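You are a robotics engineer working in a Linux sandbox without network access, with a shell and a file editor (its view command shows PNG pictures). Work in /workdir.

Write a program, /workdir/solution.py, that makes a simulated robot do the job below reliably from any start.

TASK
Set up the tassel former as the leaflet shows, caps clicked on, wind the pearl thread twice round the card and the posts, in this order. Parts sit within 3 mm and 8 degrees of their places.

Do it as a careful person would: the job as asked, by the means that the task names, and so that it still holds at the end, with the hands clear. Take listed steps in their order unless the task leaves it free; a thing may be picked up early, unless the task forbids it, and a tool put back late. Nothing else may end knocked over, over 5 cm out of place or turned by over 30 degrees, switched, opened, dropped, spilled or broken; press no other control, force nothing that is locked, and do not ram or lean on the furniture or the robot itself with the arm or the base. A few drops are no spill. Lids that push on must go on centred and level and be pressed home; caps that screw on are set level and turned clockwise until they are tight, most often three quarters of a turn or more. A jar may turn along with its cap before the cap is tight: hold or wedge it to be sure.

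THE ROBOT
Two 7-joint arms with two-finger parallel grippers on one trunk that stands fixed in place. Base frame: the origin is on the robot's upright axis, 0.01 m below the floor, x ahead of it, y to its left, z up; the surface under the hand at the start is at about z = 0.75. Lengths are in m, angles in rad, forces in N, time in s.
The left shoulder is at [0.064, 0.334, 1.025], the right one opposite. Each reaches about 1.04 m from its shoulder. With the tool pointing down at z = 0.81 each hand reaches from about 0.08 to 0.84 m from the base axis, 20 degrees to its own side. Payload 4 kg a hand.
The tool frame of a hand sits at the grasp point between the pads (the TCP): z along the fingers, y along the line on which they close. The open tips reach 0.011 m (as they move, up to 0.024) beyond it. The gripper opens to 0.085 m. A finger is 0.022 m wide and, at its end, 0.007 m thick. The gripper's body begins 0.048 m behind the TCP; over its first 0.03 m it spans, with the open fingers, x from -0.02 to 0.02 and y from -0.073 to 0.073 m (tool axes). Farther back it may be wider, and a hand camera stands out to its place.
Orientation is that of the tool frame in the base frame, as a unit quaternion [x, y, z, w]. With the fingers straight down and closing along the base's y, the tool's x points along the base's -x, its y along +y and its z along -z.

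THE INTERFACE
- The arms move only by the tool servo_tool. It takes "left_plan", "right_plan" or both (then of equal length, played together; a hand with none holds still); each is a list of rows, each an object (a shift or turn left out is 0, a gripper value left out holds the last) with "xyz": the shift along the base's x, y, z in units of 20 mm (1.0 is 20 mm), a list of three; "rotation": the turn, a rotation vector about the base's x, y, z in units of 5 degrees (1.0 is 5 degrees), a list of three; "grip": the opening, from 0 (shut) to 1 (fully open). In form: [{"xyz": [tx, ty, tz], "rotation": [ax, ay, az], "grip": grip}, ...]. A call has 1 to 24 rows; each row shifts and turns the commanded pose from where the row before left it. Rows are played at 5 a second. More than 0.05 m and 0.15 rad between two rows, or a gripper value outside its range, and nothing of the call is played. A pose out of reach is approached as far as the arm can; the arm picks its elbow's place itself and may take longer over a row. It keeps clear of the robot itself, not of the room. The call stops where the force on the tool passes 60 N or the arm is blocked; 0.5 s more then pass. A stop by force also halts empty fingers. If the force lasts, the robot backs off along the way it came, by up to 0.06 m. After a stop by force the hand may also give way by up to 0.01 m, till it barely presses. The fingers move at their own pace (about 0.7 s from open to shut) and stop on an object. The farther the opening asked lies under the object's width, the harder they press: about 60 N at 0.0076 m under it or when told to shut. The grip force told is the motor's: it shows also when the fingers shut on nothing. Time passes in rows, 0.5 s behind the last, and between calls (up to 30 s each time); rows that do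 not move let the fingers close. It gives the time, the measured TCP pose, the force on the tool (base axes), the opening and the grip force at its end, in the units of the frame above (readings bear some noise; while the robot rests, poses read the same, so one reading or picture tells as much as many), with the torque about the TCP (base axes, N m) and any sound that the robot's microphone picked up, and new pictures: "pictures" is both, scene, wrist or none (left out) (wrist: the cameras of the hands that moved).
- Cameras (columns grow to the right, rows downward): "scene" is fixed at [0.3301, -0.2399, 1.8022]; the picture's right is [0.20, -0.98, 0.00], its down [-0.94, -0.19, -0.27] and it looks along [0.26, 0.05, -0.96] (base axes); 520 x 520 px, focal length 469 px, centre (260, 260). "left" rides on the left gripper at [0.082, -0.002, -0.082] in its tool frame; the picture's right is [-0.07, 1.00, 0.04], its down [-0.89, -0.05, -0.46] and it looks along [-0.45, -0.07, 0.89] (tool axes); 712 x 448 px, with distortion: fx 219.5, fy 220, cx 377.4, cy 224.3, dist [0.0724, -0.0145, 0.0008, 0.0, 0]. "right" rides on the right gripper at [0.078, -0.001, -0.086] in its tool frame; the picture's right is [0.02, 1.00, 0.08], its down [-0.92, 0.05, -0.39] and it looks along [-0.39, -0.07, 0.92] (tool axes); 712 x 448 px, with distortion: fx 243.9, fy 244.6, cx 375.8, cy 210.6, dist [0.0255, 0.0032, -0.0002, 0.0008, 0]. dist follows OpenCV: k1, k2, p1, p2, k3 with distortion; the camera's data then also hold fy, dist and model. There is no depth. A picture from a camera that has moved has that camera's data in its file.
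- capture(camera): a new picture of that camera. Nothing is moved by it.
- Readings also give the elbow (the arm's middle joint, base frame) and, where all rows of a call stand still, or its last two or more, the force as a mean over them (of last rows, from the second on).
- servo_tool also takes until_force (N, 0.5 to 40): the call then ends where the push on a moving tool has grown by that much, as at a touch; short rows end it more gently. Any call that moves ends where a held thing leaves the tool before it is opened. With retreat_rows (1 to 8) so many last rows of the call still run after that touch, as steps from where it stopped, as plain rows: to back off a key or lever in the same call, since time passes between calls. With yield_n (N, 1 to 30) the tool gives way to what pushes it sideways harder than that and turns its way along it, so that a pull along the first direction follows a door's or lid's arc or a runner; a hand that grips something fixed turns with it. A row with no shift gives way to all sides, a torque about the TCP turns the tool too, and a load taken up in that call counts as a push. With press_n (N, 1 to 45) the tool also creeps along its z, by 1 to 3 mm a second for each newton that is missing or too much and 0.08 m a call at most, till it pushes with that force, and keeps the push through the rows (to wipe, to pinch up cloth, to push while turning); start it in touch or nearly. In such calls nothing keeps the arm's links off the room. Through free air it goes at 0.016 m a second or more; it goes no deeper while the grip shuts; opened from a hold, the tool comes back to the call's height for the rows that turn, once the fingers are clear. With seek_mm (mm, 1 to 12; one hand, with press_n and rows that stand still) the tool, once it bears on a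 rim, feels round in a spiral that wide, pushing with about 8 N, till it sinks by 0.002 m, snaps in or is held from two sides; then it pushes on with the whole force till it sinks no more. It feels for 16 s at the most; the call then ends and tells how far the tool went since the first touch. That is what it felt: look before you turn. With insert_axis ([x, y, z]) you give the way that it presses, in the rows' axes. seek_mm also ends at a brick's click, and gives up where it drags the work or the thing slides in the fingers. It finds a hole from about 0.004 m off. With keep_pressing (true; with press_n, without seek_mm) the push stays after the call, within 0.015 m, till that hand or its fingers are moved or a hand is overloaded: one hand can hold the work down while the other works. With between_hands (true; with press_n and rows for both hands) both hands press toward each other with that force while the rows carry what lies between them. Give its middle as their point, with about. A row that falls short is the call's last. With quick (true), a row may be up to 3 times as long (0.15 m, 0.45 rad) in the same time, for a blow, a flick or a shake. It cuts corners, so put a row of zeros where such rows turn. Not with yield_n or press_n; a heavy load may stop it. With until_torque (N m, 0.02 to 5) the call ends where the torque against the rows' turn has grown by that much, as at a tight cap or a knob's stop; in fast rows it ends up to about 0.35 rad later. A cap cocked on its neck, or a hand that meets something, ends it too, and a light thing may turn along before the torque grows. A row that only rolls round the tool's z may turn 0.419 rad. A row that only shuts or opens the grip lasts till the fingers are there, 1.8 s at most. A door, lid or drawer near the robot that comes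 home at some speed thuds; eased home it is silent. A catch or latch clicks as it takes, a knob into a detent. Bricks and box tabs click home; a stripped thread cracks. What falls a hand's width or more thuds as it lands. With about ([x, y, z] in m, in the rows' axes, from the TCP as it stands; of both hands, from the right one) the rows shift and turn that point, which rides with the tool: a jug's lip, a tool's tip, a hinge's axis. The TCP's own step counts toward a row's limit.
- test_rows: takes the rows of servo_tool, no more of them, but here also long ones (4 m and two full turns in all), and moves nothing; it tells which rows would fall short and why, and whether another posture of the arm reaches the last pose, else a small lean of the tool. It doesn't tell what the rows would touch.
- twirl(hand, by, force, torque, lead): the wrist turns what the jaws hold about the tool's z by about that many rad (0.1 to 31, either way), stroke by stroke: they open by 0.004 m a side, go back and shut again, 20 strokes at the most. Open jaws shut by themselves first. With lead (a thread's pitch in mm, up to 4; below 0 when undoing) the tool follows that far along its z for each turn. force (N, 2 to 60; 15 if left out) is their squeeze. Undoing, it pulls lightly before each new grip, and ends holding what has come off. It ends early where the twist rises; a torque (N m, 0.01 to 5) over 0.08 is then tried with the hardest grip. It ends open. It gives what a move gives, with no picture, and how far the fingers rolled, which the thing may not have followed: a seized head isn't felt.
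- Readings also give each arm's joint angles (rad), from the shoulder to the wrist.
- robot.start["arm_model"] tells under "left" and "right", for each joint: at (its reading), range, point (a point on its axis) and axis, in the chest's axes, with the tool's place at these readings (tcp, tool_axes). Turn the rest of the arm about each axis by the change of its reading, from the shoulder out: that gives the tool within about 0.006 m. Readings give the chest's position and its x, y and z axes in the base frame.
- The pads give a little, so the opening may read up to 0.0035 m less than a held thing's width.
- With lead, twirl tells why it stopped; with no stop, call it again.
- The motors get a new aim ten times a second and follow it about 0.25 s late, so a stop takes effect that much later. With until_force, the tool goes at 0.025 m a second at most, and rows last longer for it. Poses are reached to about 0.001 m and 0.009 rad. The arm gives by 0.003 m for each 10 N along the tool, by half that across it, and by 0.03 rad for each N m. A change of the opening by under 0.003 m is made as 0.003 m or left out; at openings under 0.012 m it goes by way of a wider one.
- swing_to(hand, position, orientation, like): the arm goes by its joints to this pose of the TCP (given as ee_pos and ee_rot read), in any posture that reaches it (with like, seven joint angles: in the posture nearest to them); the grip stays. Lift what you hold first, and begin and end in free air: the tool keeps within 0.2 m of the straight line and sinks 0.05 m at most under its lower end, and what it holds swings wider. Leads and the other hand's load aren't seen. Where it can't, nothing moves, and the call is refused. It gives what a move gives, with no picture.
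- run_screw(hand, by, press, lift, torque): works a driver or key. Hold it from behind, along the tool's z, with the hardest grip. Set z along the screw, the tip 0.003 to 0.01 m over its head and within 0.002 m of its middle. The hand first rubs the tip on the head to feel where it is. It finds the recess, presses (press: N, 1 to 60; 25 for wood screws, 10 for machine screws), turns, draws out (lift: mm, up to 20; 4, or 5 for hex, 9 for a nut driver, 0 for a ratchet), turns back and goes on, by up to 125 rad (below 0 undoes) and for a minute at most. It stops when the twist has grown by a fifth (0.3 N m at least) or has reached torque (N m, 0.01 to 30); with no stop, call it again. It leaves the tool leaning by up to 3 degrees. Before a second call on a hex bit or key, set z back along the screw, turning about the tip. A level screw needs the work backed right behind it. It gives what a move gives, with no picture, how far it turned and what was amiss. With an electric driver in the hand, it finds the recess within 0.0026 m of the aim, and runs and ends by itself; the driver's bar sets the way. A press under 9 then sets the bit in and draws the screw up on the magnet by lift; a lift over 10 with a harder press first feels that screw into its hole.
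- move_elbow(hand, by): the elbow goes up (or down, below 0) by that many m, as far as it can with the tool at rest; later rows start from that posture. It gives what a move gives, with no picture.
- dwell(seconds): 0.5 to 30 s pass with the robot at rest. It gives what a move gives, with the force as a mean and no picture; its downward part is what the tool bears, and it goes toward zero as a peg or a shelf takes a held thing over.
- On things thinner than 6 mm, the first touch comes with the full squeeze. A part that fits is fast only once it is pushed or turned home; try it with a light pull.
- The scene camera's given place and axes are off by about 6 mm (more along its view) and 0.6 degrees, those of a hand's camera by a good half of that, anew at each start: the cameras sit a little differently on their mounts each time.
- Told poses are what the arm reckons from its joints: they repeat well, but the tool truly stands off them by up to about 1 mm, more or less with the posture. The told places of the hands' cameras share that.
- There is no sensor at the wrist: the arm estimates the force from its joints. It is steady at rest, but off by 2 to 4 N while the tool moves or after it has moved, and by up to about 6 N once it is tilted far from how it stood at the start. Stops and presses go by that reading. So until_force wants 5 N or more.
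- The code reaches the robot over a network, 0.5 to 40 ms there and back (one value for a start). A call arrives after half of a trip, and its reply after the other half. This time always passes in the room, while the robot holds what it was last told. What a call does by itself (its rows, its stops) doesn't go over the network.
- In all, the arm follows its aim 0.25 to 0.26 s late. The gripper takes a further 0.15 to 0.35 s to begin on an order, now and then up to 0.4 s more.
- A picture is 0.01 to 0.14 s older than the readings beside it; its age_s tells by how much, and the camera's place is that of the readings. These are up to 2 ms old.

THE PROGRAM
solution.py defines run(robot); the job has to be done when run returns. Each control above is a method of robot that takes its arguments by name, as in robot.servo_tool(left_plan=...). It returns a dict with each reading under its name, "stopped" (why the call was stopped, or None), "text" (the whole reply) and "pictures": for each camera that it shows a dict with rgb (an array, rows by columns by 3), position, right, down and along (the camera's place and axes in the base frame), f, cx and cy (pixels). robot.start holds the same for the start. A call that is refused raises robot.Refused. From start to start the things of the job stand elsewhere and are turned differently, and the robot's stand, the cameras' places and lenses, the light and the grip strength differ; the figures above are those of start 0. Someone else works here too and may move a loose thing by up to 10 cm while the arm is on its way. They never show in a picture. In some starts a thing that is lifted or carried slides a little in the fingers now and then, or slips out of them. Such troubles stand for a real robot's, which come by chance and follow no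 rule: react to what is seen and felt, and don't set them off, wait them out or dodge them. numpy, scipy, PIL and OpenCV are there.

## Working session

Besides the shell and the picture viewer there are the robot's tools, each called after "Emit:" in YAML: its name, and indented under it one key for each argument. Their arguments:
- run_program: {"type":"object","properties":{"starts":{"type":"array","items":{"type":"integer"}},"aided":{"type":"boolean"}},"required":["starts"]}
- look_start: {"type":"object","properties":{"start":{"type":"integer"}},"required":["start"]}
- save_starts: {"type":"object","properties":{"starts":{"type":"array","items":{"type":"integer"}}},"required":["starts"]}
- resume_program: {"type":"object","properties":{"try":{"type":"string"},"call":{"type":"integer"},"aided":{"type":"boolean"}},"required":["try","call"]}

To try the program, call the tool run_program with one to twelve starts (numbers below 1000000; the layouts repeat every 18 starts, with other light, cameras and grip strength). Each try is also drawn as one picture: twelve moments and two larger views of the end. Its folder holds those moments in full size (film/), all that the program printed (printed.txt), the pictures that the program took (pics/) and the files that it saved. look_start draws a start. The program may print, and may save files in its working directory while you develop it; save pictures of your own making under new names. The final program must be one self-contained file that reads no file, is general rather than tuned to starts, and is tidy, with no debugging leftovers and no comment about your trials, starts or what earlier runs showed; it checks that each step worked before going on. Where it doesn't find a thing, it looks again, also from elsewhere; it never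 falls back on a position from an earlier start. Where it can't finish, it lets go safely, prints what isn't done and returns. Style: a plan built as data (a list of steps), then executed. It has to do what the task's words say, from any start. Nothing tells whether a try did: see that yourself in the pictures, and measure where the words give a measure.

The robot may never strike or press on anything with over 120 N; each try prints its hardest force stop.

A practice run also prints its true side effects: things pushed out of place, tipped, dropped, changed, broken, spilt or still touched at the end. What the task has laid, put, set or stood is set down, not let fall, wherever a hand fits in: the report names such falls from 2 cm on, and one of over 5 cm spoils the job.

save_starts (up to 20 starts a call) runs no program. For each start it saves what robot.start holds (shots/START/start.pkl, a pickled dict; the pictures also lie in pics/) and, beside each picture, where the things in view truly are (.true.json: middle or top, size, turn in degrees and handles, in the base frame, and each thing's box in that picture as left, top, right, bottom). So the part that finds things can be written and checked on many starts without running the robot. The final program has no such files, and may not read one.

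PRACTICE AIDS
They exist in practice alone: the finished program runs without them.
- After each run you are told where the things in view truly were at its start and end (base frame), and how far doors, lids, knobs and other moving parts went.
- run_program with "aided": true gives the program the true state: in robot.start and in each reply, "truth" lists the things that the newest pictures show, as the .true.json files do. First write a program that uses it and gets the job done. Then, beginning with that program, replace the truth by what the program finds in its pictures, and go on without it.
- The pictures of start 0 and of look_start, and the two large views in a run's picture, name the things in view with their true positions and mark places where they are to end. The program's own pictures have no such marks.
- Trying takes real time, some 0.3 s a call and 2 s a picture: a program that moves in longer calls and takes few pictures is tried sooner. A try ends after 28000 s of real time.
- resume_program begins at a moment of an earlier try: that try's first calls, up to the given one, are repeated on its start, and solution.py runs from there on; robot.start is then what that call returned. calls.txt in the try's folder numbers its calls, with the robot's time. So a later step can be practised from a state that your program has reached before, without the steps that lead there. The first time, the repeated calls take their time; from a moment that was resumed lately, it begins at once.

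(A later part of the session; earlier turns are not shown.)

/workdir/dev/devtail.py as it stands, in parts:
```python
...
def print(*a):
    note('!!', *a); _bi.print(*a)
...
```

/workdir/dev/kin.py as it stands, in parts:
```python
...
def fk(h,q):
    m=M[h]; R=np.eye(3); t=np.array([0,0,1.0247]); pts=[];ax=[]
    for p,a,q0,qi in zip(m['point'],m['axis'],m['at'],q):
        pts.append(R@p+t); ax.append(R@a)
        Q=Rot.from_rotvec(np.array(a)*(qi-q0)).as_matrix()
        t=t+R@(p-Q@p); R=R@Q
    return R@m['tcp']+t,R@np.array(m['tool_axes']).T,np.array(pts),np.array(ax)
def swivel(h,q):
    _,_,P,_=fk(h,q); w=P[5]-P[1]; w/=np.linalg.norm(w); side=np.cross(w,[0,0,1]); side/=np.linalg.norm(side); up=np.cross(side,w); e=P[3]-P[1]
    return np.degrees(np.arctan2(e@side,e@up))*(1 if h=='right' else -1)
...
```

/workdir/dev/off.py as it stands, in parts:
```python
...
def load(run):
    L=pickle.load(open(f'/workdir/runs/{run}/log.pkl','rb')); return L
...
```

Emit:
run_program:
  starts: [0,1,3,4,6,7]
  aided: true

```text
start 0: the program ran to its end; ended at 278 s after 120 calls; force stops 0; side effects: none; picture: runs/010_start0/film.png
truly, at the start (base frame, m): grooved post middle [0.647, -0.35, 0.815], turned 81.0 degrees; post collar middle [0.522, -0.25, 0.764], turned 148.0 degrees; grooved post middle [0.676, -0.425, 0.815], turned 94.0 degrees; post collar middle [0.496, -0.068, 0.764], turned -169.0 degrees; laminate former card middle [0.606, -0.401, 0.796], turned -86.0 degrees; red post cap middle [0.508, -0.388, 0.767], turned 145.0 degrees; red post cap middle [0.648, -0.517, 0.758], turned 19.0 degrees; pearl thread middle [0.758, 0.2, 0.753]; card top [0.619, -0.221, 0.831], turned 92.0 degrees; winding stand middle [0.62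, -0.249, 0.776], turned -88.0 degrees; maroon winding board middle [0.598, -0.245, 0.763], turned -86.0 degrees; yellow thumb nut middle [0.728, -0.395, 1.406], turned 87.0 degrees
truly, at the end (base frame, m): grooved post middle [0.621, -0.276, 0.83], turned 92.0 degrees; post collar middle [0.522, -0.249, 0.764], turned 148.0 degrees; grooved post middle [0.588, -0.345, 0.765], turned -124.0 degrees; post collar middle [0.496, -0.068, 0.764], turned -169.0 degrees; laminate former card middle [0.606, -0.401, 0.796], turned -86.0 degrees; red post cap middle [0.508, -0.388, 0.767], turned 145.0 degrees; red post cap middle [0.648, -0.517, 0.758], turned 19.0 degrees; pearl thread middle [0.758, 0.2, 0.753]; card top [0.619, -0.221, 0.831], turned 92.0 degrees; winding stand middle [0.62, -0.249, 0.776], turned -88.0 degrees; maroon winding board middle [0.598, -0.245, 0.763], turned -86.0 degrees; teal end bead middle [0.759, 0.327, 0.759], turned 110.0 degrees; pink kurti middle [0.605, -0.777, 0.781], its own corners (two of the hem, then the upper outer ends) [[0.605, -0.697, 0.751], [0.609, -0.77, 0.751], [0.504, -0.82, 0.751], [0.685, -0.726, 0.751]], the middle of its top edge [0.578, -0.859, 0.755], 20% lying open; former leaflet middle [0.853, -0.283, 0.882], turned -93.0 degrees
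left post in its socket: the post slipped out of the fingers
left post in its socket: the right arm did not get where it should
left post in its socket: the fingers cannot get at the post
left post in its socket: the right arm did not get where it should
left post in its socket: the fingers cannot get at the post
left post in its socket: the right arm did not get where it should
left post in its socket: there is no free way for the left hand
left post in its socket: the right arm did not get where it should
Not done: left post in its socket; collar on the right post; collar on the left post; card in the grooves; cap clicked on the right post; cap clicked on the left post; thread wound twice round

start 1: the program ran to its end; ended at 330 s after 159 calls; force stops 0; side effects: none; picture: runs/010_start1/film.png
truly, at the start (base frame, m): grooved post middle [0.658, -0.304, 0.817], turned 89.0 degrees; post collar middle [0.469, -0.103, 0.762], turned -141.0 degrees; grooved post middle [0.657, -0.365, 0.817], turned 89.0 degrees; post collar middle [0.498, -0.017, 0.765], turned -135.0 degrees; laminate former card middle [0.588, -0.334, 0.797], turned -91.0 degrees; red post cap middle [0.494, -0.185, 0.768], turned 175.0 degrees; red post cap middle [0.689, -0.389, 0.768], turned 150.0 degrees; pearl thread middle [0.681, 0.241, 0.754]; card top [0.62, -0.15, 0.834], turned 75.0 degrees; pink kurti middle [0.606, -0.708, 0.782], its own corners (two of the hem, then the upper outer ends) [[0.602, -0.628, 0.751], [0.61, -0.701, 0.751], [0.507, -0.756, 0.751], [0.683, -0.654, 0.751]], the middle of its top edge [0.582, -0.791, 0.755], 20% lying open; winding stand middle [0.613, -0.177, 0.776], turned -105.0 degrees; maroon winding board middle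 [0.593, -0.174, 0.763], turned -91.0 degrees; teal end bead middle [0.597, 0.329, 0.759], turned 97.0 degrees; reel holder middle [0.812, 0.184, 0.773], turned -83.0 degrees; twister crank middle [0.713, -0.199, 1.417], turned -91.0 degrees
truly, at the end (base frame, m): grooved post middle [0.605, -0.205, 0.832], turned 74.0 degrees; post collar middle [0.469, -0.103, 0.762], turned -141.0 degrees; grooved post middle [0.62, -0.15, 0.832], turned 75.0 degrees; post collar middle [0.605, -0.205, 0.799], turned -104.0 degrees; laminate former card middle [0.588, -0.334, 0.797], turned -91.0 degrees; red post cap middle [0.494, -0.185, 0.768], turned 175.0 degrees; red post cap middle [0.689, -0.389, 0.768], turned 150.0 degrees; pearl thread middle [0.681, 0.241, 0.754]; card top [0.62, -0.15, 0.834], turned 75.0 degrees; teal end bead middle [0.597, 0.329, 0.759], turned 97.0 degrees; winding stand middle [0.613, -0.177, 0.776], turned -105.0 degrees; maroon winding board middle [0.593, -0.174, 0.763], turned -91.0 degrees; pink kurti middle [0.606, -0.708, 0.782], its own corners (two of the hem, then the upper outer ends) [[0.602, -0.628, 0.751], [0.61, -0.701, 0.751], [0.507, -0.756, 0.751], [0.683, -0.654, 0.751]], the middle of its top edge [0.582, -0.791, 0.755], 20% lying open; former leaflet middle [0.857, -0.201, 0.882], turned -94.0 degrees; reel holder middle [0.812, 0.184, 0.773], turned -83.0 degrees
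collar on the right post: the right arm did not get where it should
putting it back: move_elbow was refused: 0.4294998135343715 is not a number from -0.4 to 0.4
collar on the right post: move_elbow was refused: 0.42969103552299726 is not a number from -0.4 to 0.4
collar on the right post: move_elbow was refused: 0.42969103552299726 is not a number from -0.4 to 0.4
collar on the right post: move_elbow was refused: 0.42969103552299726 is not a number from -0.4 to 0.4
collar on the right post: move_elbow was refused: 0.42969103552299726 is not a number from -0.4 to 0.4
collar on the right post: move_elbow was refused: 0.42969103552299726 is not a number from -0.4 to 0.4
collar on the right post: move_elbow was refused: 0.42969103552299726 is not a number from -0.4 to 0.4
collar on the right post: move_elbow was refused: 0.42969103552299726 is not a number from -0.4 to 0.4
hands clear: move_elbow was refused: 0.42969103552299726 is not a number from -0.4 to 0.4
Not done: collar on the right post; collar on the left post; card in the grooves; cap clicked on the right post; cap clicked on the left post; thread wound twice round

start 3: the program ran to its end; ended at 285 s after 115 calls; force stops 0; side effects: none; picture: runs/010_start3/film.png
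truly, at the start (base frame, m): grooved post middle [0.669, -0.257, 0.801], turned 85.0 degrees; post collar middle [0.499, 0.167, 0.739], turned 23.0 degrees; grooved post middle [0.684, -0.296, 0.801], turned 92.0 degrees; post collar middle [0.515, -0.059, 0.749], turned 172.0 degrees; laminate former card middle [0.613, -0.268, 0.781], turned -88.0 degrees; red post cap middle [0.629, -0.348, 0.742], turned -136.0 degrees; red post cap middle [0.538, -0.332, 0.751], turned 15.0 degrees; pearl thread middle [0.703, 0.317, 0.737]; card top [0.613, -0.091, 0.817], turned 94.0 degrees; winding stand middle [0.615, -0.119, 0.76], turned -86.0 degrees; maroon winding board middle [0.609, -0.108, 0.747], turned -88.0 degrees; teal end bead middle [0.62, 0.386, 0.743], turned 115.0 degrees; reel holder middle [0.812, 0.24, 0.756], turned -92.0 degrees; pink kurti middle [0.65, -0.64, 0.765], its own corners (two of the hem, then the upper outer ends) [[0.642, -0.561, 0.735], [0.653, -0.632, 0.735], [0.554, -0.693, 0.734], [0.725, -0.582, 0.734]], the middle of its top edge [0.631, -0.724, 0.738], 20% lying open
truly, at the end (base frame, m): grooved post middle [0.628, -0.319, 0.751], turned -108.0 degrees; post collar middle [0.499, 0.167, 0.739], turned 23.0 degrees; grooved post middle [0.684, -0.296, 0.801], turned 92.0 degrees; post collar middle [0.515, -0.059, 0.749], turned 172.0 degrees; laminate former card middle [0.608, -0.269, 0.781], turned -88.0 degrees; red post cap middle [0.631, -0.35, 0.742], turned -133.0 degrees; red post cap middle [0.538, -0.332, 0.751], turned 15.0 degrees; pearl thread middle [0.703, 0.317, 0.737]; card top [0.613, -0.091, 0.817], turned 94.0 degrees; teal end bead middle [0.62, 0.386, 0.743], turned 115.0 degrees; pink kurti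 middle [0.65, -0.64, 0.765], its own corners (two of the hem, then the upper outer ends) [[0.642, -0.561, 0.735], [0.653, -0.632, 0.735], [0.554, -0.693, 0.734], [0.725, -0.582, 0.734]], the middle of its top edge [0.631, -0.724, 0.738], 20% lying open; reel holder middle [0.812, 0.24, 0.756], turned -92.0 degrees; winding stand middle [0.615, -0.119, 0.76], turned -86.0 degrees
right post in its socket: the left arm did not get where it should
right post in its socket: the left arm did not get where it should
right post in its socket: the left arm did not get where it should
right post in its socket: the left arm did not get where it should
Not done: right post in its socket; left post in its socket; collar on the right post; collar on the left post; card in the grooves; cap clicked on the right post; cap clicked on the left post; thread wound twice round

start 4: the program ran to its end; ended at 297 s after 123 calls; force stops 0; side effects: none; picture: runs/010_start4/film.png
truly, at the start (base frame, m): grooved post middle [0.78, -0.223, 0.81], turned 94.0 degrees; post collar middle [0.668, 0.103, 0.756], turned 102.0 degrees; grooved post middle [0.763, -0.299, 0.81], turned 77.0 degrees; post collar middle [0.619, -0.188, 0.756], turned -172.0 degrees; laminate former card middle [0.711, -0.261, 0.79], turned -86.0 degrees; red post cap middle [0.568, -0.143, 0.749], turned -53.0 degrees; red post cap middle [0.638, -0.115, 0.759], turned -67.0 degrees; pearl thread middle [0.779, 0.268, 0.744]; card top [0.707, -0.051, 0.827], turned 108.0 degrees; teal end bead middle [0.671, 0.353, 0.75], turned 85.0 degrees; maroon winding board middle [0.701, -0.096, 0.754], turned -86.0 degrees; winding stand middle [0.716, -0.079, 0.768], turned -72.0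 degrees
truly, at the end (base frame, m): grooved post middle [0.78, -0.223, 0.81], turned 94.0 degrees; post collar middle [0.668, 0.103, 0.756], turned 102.0 degrees; grooved post middle [0.762, -0.298, 0.81], turned 77.0 degrees; post collar middle [0.619, -0.188, 0.756], turned -172.0 degrees; laminate former card middle [0.711, -0.261, 0.79], turned -86.0 degrees; red post cap middle [0.568, -0.143, 0.749], turned -53.0 degrees; red post cap middle [0.638, -0.115, 0.759], turned -67.0 degrees; pearl thread middle [0.779, 0.268, 0.744]; card top [0.707, -0.051, 0.827], turned 108.0 degrees; teal end bead middle [0.671, 0.353, 0.75], turned 85.0 degrees; pink kurti middle [0.761, -0.626, 0.772], its own corners (two of the hem, then the upper outer ends) [[0.751, -0.548, 0.742], [0.765, -0.619, 0.742], [0.667, -0.683, 0.741], [0.834, -0.566, 0.741]], the middle of its top edge [0.745, -0.712, 0.745], 20% lying open
right post in its socket: the left arm did not get where it should
right post in its socket: the left arm did not get where it should
right post in its socket: the left arm did not get where it should
right post in its socket: the left arm did not get where it should
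Not done: right post in its socket; left post in its socket; collar on the right post; collar on the left post; card in the grooves; cap clicked on the right post; cap clicked on the left post; thread wound twice round

start 6: the program ran to its end; ended at 348 s after 154 calls; force stops 0; side effects: none; picture: runs/010_start6/film.png
truly, at the start (base frame, m): grooved post middle [0.704, -0.286, 0.806], turned 74.0 degrees; post collar middle [0.678, 0.093, 0.751], turned 139.0 degrees; grooved post middle [0.727, -0.344, 0.806], turned 89.0 degrees; post collar middle [0.53, -0.288, 0.75], turned -67.0 degrees; laminate former card middle [0.658, -0.312, 0.787], turned -91.0 degrees; red post cap middle [0.595, -0.183, 0.757], turned 62.0 degrees; red post cap middle [0.686, -0.405, 0.748], turned 171.0 degrees; pearl thread middle [0.726, 0.164, 0.743]; card top [0.688, -0.124, 0.823], turned 88.0 degrees; teal end bead middle [0.634, 0.253, 0.749], turned 129.0 degrees; maroon winding board middle [0.665, -0.151, 0.752], turned -91.0 degrees; winding stand middle [0.687, -0.152, 0.766], turned -92.0 degrees
truly, at the end (base frame, m): grooved post middle [0.686, -0.18, 0.822], turned 88.0 degrees; post collar middle [0.686, -0.18, 0.789], turned 88.0 degrees; grooved post middle [0.688, -0.124, 0.822], turned 87.0 degrees; post collar middle [0.458, -0.218, 0.745], turned -82.0 degrees; laminate former card middle [0.655, -0.312, 0.787], turned -91.0 degrees; red post cap middle [0.595, -0.183, 0.757], turned 62.0 degrees; red post cap middle [0.686, -0.405, 0.748], turned 171.0 degrees; pearl thread middle [0.726, 0.164, 0.743]; card top [0.688, -0.124, 0.823], turned 88.0 degrees; pink kurti middle [0.671, -0.685, 0.771], its own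 corners (two of the hem, then the upper outer ends) [[0.668, -0.605, 0.741], [0.675, -0.678, 0.74], [0.571, -0.732, 0.74], [0.749, -0.632, 0.74]], the middle of its top edge [0.646, -0.768, 0.744], 20% lying open; maroon winding board middle [0.665, -0.151, 0.752], turned -91.0 degrees; winding stand middle [0.687, -0.152, 0.766], turned -92.0 degrees
collar on the left post: the collar is no longer under the hand
collar on the left post: the right arm did not get where it should
collar on the left post: the right arm did not get where it should
collar on the left post: the right arm did not get where it should
Not done: collar on the left post; card in the grooves; cap clicked on the right post; cap clicked on the left post; thread wound twice round

start 7: the program ran to its end; ended at 662 s after 356 calls; force stops 0; side effects: none; picture: runs/010_start7/film.png
truly, at the start (base frame, m): grooved post middle [0.729, -0.201, 0.811], turned 89.0 degrees; post collar middle [0.571, -0.165, 0.761], turned -65.0 degrees; grooved post middle [0.735, -0.234, 0.811], turned 100.0 degrees; post collar middle [0.58, 0.187, 0.751], turned -98.0 degrees; laminate former card middle [0.661, -0.231, 0.792], turned -91.0 degrees; red post cap middle [0.728, -0.391, 0.754], turned -98.0 degrees; red post cap middle [0.643, -0.355, 0.754], turned -3.0 degrees; pearl thread middle [0.779, 0.29, 0.749]; card top [0.666, -0.064, 0.828], turned 95.0 degrees; teal end bead middle [0.601, 0.337, 0.755], turned 128.0 degrees; maroon winding board middle [0.666, -0.074, 0.759], turned -91.0 degrees; winding stand middle [0.669, -0.092, 0.772], turned -85.0 degrees
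truly, at the end (base frame, m): grooved post middle [0.671, -0.119, 0.826], turned 95.0 degrees; post collar middle [0.671, -0.119, 0.794], turned -85.0 degrees; grooved post middle [0.666, -0.064, 0.826], turned 95.0 degrees; post collar middle [0.667, -0.063, 0.794], turned -86.0 degrees; laminate former card middle [0.669, -0.091, 0.837], turned -85.0 degrees; red post cap middle [0.728, -0.391, 0.754], turned -98.0 degrees; red post cap middle [0.671, -0.119, 0.884], turned 19.0 degrees; pearl thread middle [0.779, 0.29, 0.749]; card top [0.667, -0.064, 0.828], turned 95.0 degrees; teal end bead middle [0.601, 0.337, 0.755], turned 128.0 degrees; pink kurti middle [0.727, -0.63, 0.777], its own corners (two of the hem, then the upper outer ends) [[0.717, -0.552, 0.747], [0.73, -0.623, 0.747], [0.632, -0.686, 0.747], [0.8, -0.571, 0.747]], the middle of its top edge [0.71, -0.716, 0.751], 20% lying open
right post in its socket: there is no free way for the right hand
cap clicked on the left post: the right arm did not get where it should
cap clicked on the left post: the right arm did not get where it should
cap clicked on the left post: the right arm did not get where it should
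cap clicked on the left post: the right arm did not get where it should
Not done: cap clicked on the left post; thread wound twice round
```

```bash
cd /workdir && cat > dev/short.py <<'E'
import sys,pickle,glob,numpy as np
np.set_printoptions(precision=2,suppress=True,linewidth=200)
for d in sorted(glob.glob('/workdir/runs/%s_start*'%sys.argv[1])):
    R=pickle.load(open(d+'/rec.pkl','rb')); c=0
    for n,(name,kw,r) in enumerate(R):
        k=[k for k in r if 'reach' in k]
        if name=='servo_tool' and (k or (r['stopped'] and 'until_force' not in kw and 'left the' not in r['stopped'])):
            h='left' if 'left_plan' in kw else 'right'; c+=1
            prev=[x[2] for x in R[:n] if h+'_ee_pos' in x[2]][-1]
            if c<3: print(d[-8:],n,h,np.array(r[h+'_ee_pos']),np.array(prev[h+'_joint angles']),'->',np.array(r[h+'_joint angles']),np.array(r[h+'_elbow']),str(r['stopped'])[:130],[str(r[x])[:260] for x in k])
print([[j for j in R[0][2]['arm_model'][h]['range']] for h in('left','right')])
E
python3 dev/short.py 010; cat dev/kin.py | head -60
```

```text
0_start0 74 right [ 0.57 -0.4   0.96] [-0.74  0.83 -1.46  1.69 -1.88 -1.06  2.2 ] -> [-1.37  1.57 -1.9   2.04 -1.65 -0.87  3.06] [ 0.13 -0.74  1.03] None ['row 9 (row 9: joint 7 at its end (1 is at the shoulder); short by 0.003 m and 0.017 rad)']
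0_start0 90 right [ 0.57 -0.45  0.89] [-1.36  1.26 -1.47  1.95 -1.76 -0.64  3.06] -> [-1.34  1.65 -1.89  1.97 -1.56 -1.08  3.07] [ 0.14 -0.74  1.  ] None ['row 3 (row 3: joint 7 at its end (1 is at the shoulder); short by 0.003 m and 0.017 rad)']
0_start1 146 right [ 0.46 -0.35  0.97] [-1.4   0.88 -1.81  1.98 -2.04 -1.18  2.44] -> [-1.04  2.12 -2.74  2.27 -1.65 -1.68  3.08] [ 0.23 -0.65  0.81] stopped in row 12 (right hand): the arm was blocked; the commanded pose is now the measured one ['row 12 (row 12: joint 2, 3, 7 at its end (1 is at the shoulder); short by 0.003 m and 0.035 rad)']
0_start3 46 left [0.51 0.13 0.93] [-1.13  0.7  -1.74  2.03  1.03  1.09 -0.98] -> [-0.56  1.19 -1.52  2.52  2.48  1.24 -1.77] [0.38 0.55 1.19] None ['row 10 (row 10: joint 4 at its end (1 is at the shoulder); short by 0.019 m and 0.087 rad)']
0_start3 67 left [0.5  0.14 0.93] [-1.11  0.79 -1.81  2.05  1.11  1.19 -1.06] -> [-0.59  1.13 -1.52  2.53  2.45  1.21 -1.81] [0.37 0.55 1.21] None ['row 10 (row 10: joint 4 at its end (1 is at the shoulder); short by 0.03 m and 0.122 rad)']
0_start4 46 left [0.59 0.04 0.91] [-1.11  0.76 -1.79  2.04  1.09  1.17 -1.04] -> [-0.34  2.13 -1.85  2.3   3.04  1.39 -0.92] [0.39 0.46 0.81] stopped in row 14 (left hand): the arm was blocked (upper arm on something outside); the commanded pose is now the measured one ['row 13 (row 13: joint 2, 5 at its end (1 is at the shoulder); short by 0.03 m and 0.105 rad)']
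0_start4 68 left [0.59 0.04 0.91] [-1.1   0.78 -1.81  2.04  1.11  1.19 -1.06] -> [-0.35  2.13 -1.85  2.3   3.04  1.38 -0.93] [0.4  0.47 0.81] stopped in row 14 (left hand): the arm was blocked (upper arm on something outside); the commanded pose is now the measured one ['row 13 (row 13: joint 2, 5 at its end (1 is at the shoulder); short by 0.03 m and 0.105 rad)']
0_start6 135 right [ 0.43 -0.18  0.9 ] [ 0.31  1.22 -1.2   2.29 -1.36 -1.75  0.33] -> [-0.31  0.86 -1.5   2.53 -1.31 -1.35  0.91] [ 0.36 -0.44  1.31] None ['row 11 (row 11: joint 4 at its end (1 is at the shoulder); short by 0.024 m and 0.105 rad)']
0_start6 142 right [ 0.43 -0.18  0.9 ] [ 0.32  1.19 -1.16  2.29 -1.36 -1.71  0.33] -> [-0.31  0.86 -1.5   2.53 -1.3  -1.35  0.9 ] [ 0.36 -0.44  1.3 ] None ['row 11 (row 11: joint 4 at its end (1 is at the shoulder); short by 0.024 m and 0.105 rad)']
0_start7 316 right [ 0.71 -0.4   0.94] [ 0.31  1.08  1.7   2.01  1.34 -1.53 -1.47] -> [ 0.39  1.28  1.8   0.98  1.7  -1.78 -3.06] [ 0.44 -0.19  1.14] None ['row 9 (row 9: joint 7 at its end (1 is at the shoulder); short by 0.011 m and 0.052 rad)']
0_start7 327 right [ 0.71 -0.39  0.93] [ 0.32  0.99  1.61  2.01  1.38 -1.41 -1.44] -> [ 0.39  1.29  1.82  0.99  1.68 -1.8  -3.06] [ 0.44 -0.19  1.14] None ['row 9 (row 9: joint 7 at its end (1 is at the shoulder); short by 0.009 m and 0.052 rad)']
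[[[-3.05433, 3.05433], [-2.19911, 2.19911], [-3.05433, 3.05433], [0.03491, 2.53073], [-3.05433, 3.05433], [-2.04204, 2.04204], [-3.05433, 3.05433]], [[-3.05433, 3.05433], [-2.19911, 2.19911], [-3.05433, 3.05433], [0.03491, 2.53073], [-3.05433, 3.05433], [-2.04204, 2.04204], [-3.05433, 3.05433]]]
import numpy as np,pickle
from scipy.spatial.transform import Rotation as Rot
from scipy.optimize import least_squares
from lib1 import att
M=pickle.load(open('/workdir/shots/0/start.pkl','rb'))['arm_model']
def fk(h,q):
    m=M[h]; R=np.eye(3); t=np.array([0,0,1.0247]); pts=[];ax=[]
    for p,a,q0,qi in zip(m['point'],m['axis'],m['at'],q):
        pts.append(R@p+t); ax.append(R@a)
        Q=Rot.from_rotvec(np.array(a)*(qi-q0)).as_matrix()
        t=t+R@(p-Q@p); R=R@Q
    return R@m['tcp']+t,R@np.array(m['tool_axes']).T,np.array(pts),np.array(ax)
def swivel(h,q):
    _,_,P,_=fk(h,q); w=P[5]-P[1]; w/=np.linalg.norm(w); side=np.cross(w,[0,0,1]); side/=np.linalg.norm(side); up=np.cross(side,w); e=P[3]-P[1]
    return np.degrees(np.arctan2(e@side,e@up))*(1 if h=='right' else -1)
def ik(h,p,R,sw,q0):
    def f(q):
        t,Q,_,_=fk(h,q); return np.r_[t-p,0.3*Rot.from_matrix(Q@R.T).as_rotvec(),0.002*(swivel(h,q)-sw)]
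    r=least_squares(f,q0); return r.x,np.abs(r.fun).max()
def follow(h,q,p0,a0,p1,a1,n=30):
    for i in range(1,n+1):
        p=np.array(p0)+(np.array(p1)-p0)*i/n; R=att(*(np.array(a0)+(np.array(a1)-a0)*i/n))
        for _ in range(2):
            t,Q,P,A=fk(h,q); J=np.r_[np.cross(A,t-P).T,A.T]; e=np.r_[p-t,Rot.from_matrix(R@Q.T).as_rotvec()]
            q=q+J.T@np.linalg.solve(J@J.T+1e-4*np.eye(6),e)
    return q
if __name__=='__main__':
    np.set_printoptions(precision=2,suppress=True,linewidth=200)
    for h,p,q0 in [('left',[0.5,0.25,1.0],[-0.6,1.0,-1.4,1.6,1,1.2,0]),('right',[0.5,-0.3,1.0],[-0.6,1.0,-1.4,1.6,1,1.2,0])]:
      for sw in (50,70):
        q,e=ik(h,p,att(0,20),sw,q0); print(h,sw,q,round(e,4),fk(h,q)[2][3])
    pp,pa=p,(0,20)
    for p,a in [([0.77,-0.23,0.86],(0,30)),([0.62,-0.25,0.8],(-20,30)),([0.7,-0.08,0.8],(20,30)),([0.47,-0.1,0.77],(-70,30)),([0.47,-0.1,0.77],(45,30)),([0.47,-0.1,0.77],(110,30)),([0.6,-0.4,0.83],(90,25)),([0.7,-0.08,0.96],(110,25)),([0.6,0.1,0.77],(30,30)),([0.5,-0.46,0.77],(0,30)),([0.45,-0.25,0.76],(0,65)),([0.45,-0.25,0.77],(0,-25)),([0.45,-0.25,0.77],(90,-25)),([0.45,-0.25,0.77],(90,65)),([0.5,-0.3,1.0],(0,20))]:
        q=follow(h,q,pp,pa,p,a); pp,pa=p,a
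        print(p,a,q,round(swivel(h,q)),fk(h,q)[2][3],fk(h,q)[2][5])
```

```bash
cd /workdir/dev && cat > t13.py <<'E'
import pickle,sys,numpy as np
from kin import *
np.set_printoptions(precision=2,suppress=True,linewidth=200)
def sim(h,q,rows,sub=2,lam=1e-4,w=1):
    p,R,_,_=fk(h,q)
    for r in rows:
        for i in range(sub):
            p=p+np.array(r.get('xyz',[0,0,0]))*.02/sub; R=Rot.from_rotvec(np.radians(np.array(r.get('rotation',[0,0,0.]))*5/sub)).as_matrix()@R
            for _ in range(2):
                t,Q,P,A=fk(h,q); J=np.r_[np.cross(A,t-P).T,w*A.T]; e=np.r_[p-t,w*Rot.from_matrix(R@Q.T).as_rotvec()]
                q=q+J.T@np.linalg.solve(J@J.T+lam*np.eye(6),e)
    return q
R=pickle.load(open('/workdir/runs/010_start7/rec.pkl','rb'))
q={h:np.array(R[0][2][h+'_joint angles']) for h in('left','right')}; t=0
for n,(name,kw,r) in enumerate(R[:110]):
    if name in('start','capture'): continue
    h=kw.get('hand') or ('left' if 'left_plan' in kw else 'right'); q1=np.array(r[h+'_joint angles'])
    if np.abs(q1-q[h]).max()>0.25:
        print(n,name[:5],h[0],q1,'sw',round(swivel(h,q1)),*(['err',round(np.abs(sim(h,q[h],kw[h+'_plan'])-q1).max(),2)] if name=='servo_tool' else [kw.get('by','')]))
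    q[h]=q1
for h in('left','right'):
    _,Rt,P,A=fk(h,np.zeros(7)); print(P.round(4).tolist(),A.round(3).tolist(),_,Rt.round(3).tolist())
E
python3 t13.py
```

```text
1 swing l [-1.07  0.85 -1.86  2.04  1.16  1.27 -1.1 ] sw 67 
2 swing r [-1.35  1.   -1.91  1.97  1.18  1.33 -0.77] sw 78 
3 servo r [-0.51  0.68 -1.62  1.77  1.12  1.31 -1.31] sw 52 err 0.02
5 servo r [-0.31  0.67 -1.29  2.22  1.65  1.03 -1.98] sw 41 err 0.06
9 move_ r [-0.35  0.93 -1.56  2.22  1.71  1.38 -1.95] sw 61 -0.0786131058599544
10 servo r [ 0.4   1.11 -1.3   1.23  1.55  1.63 -1.81] sw 64 err 0.01
12 servo r [-0.3   1.35 -1.78  1.24  1.24  1.44  0.4 ] sw 94 err 0.02
14 move_ r [-0.3   1.09 -1.32  1.24  0.79  1.15  0.6 ] sw 64 0.10992699071863088
15 servo r [-0.96  1.13 -1.44  1.41  0.71  1.12  0.83] sw 70 err 0.01
17 servo r [ 0.12  0.36 -0.17  2.02  0.87  0.28 -1.05] sw 4 err 0.18
19 move_ r [-0.6   0.94 -1.52  2.    1.62  1.18 -1.51] sw 62 -0.14189673573898687
20 servo r [-0.19  1.04 -1.39  1.59  1.52  1.3  -1.42] sw 64 err 0.01
22 servo r [-1.33  1.03 -1.94  1.97  1.2   1.38 -0.78] sw 81 err 0.01
23 servo l [-0.09  0.79 -1.3   2.06  1.62  1.23 -1.98] sw 48 err 0.02
27 servo l [-0.54  1.41 -1.74  1.49  1.17  1.06  0.37] sw 93 err 0.06
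29 move_ l [-0.54  1.12 -1.31  1.49  0.63  0.75  0.7 ] sw 63 0.12336790181363266
30 servo l [ 0.02  0.45 -0.21  1.9   0.51  0.19 -0.48] sw 6 err 0.03
32 move_ l [-0.61  0.98 -1.46  1.87  1.63  1.02 -1.22] sw 62 -0.14052110044201527
33 servo l [-0.99  0.98 -1.55  1.83  1.52  1.   -0.98] sw 66 err 0.0
35 servo l [-1.11  0.78 -1.81  2.05  1.11  1.19 -1.06] sw 61 err 0.01
36 move_ r [-1.42  0.83 -1.77  1.97  1.05  1.12 -0.64] sw 64 0.0749235770283394
37 servo r [ 0.08  1.03 -0.92  1.51  1.69  1.21 -1.95] sw 44 err 0.01
39 move_ r [-0.01  1.19 -1.2   1.5   1.86  1.44 -1.9 ] sw 61 -0.06004248257301814
40 servo r [-0.83  1.19 -1.35  1.92  1.99  0.86 -1.23] sw 67 err 0.01
42 servo r [-0.24  1.4  -1.61  0.38  1.01  1.74  1.51] sw 91 err 0.07
51 servo r [ 0.6   0.81  0.1   2.38 -0.14 -1.12 -0.09] sw -3 err 2.88
53 move_ r [ 1.31  1.26  1.21  2.41  0.33 -1.21 -1.21] sw -62 -0.16550562453492712
54 servo r [ 1.49  1.24  1.19  2.3   0.12 -0.49 -1.4 ] sw -60 err 0.01
56 servo r [ 0.87  0.72  0.69  1.98  0.92 -0.3  -1.28] sw -25 err 0.11
58 move_ r [ 1.18  1.08  1.35  1.99  1.19 -0.83 -1.84] sw -61 -0.12686193634418896
59 servo r [ 0.34  1.12  1.17  1.51  1.35 -1.42 -1.25] sw -56 err 0.01
61 servo r [ 0.35  1.18  1.22  0.77  1.75 -1.72 -1.27] sw -63 err 0.01
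67 servo l [-0.63  2.16 -1.57  2.16  3.07  0.7  -0.92] sw 116 err 0.69
[[0.06, 0.33, 0.8963], [0.06, 0.3354, 1.0247], [0.0599, 0.3418, 1.2351], [0.06, 0.3354, 1.4455], [0.06, 0.3291, 1.6539], [0.06, 0.3288, 1.7598], [0.06, 0.3286, 1.9273]] [[0.0, 0.0, -1.0], [-0.0, 1.0, 0.0], [-0.0, -0.0, 1.0], [-0.0, 1.0, -0.0], [-0.0, 0.0, 1.0], [-0.0, 1.0, -0.0], [0.0, 0.0, 1.0]] [0.06 0.33 2.07] [[-1.0, 0.0, 0.0], [-0.0, -1.0, 0.0], [0.0, 0.0, 1.0]]
[[0.06, -0.33, 0.8963], [0.06, -0.3353, 1.0247], [0.0599, -0.3418, 1.2351], [0.06, -0.3353, 1.4455], [0.06, -0.3289, 1.6539], [0.06, -0.3288, 1.7599], [0.0601, -0.3286, 1.9274]] [[0.0, 0.0, 1.0], [-0.0, 1.0, 0.0], [-0.0, -0.0, -1.0], [-0.0, 1.0, -0.0], [-0.0, -0.0, -1.0], [-0.0, 1.0, -0.0], [-0.0, -0.0, -1.0]] [ 0.06 -0.33  2.07] [[-1.0, 0.0, 0.0], [-0.0, -1.0, 0.0], [0.0, 0.0, 1.0]]
```

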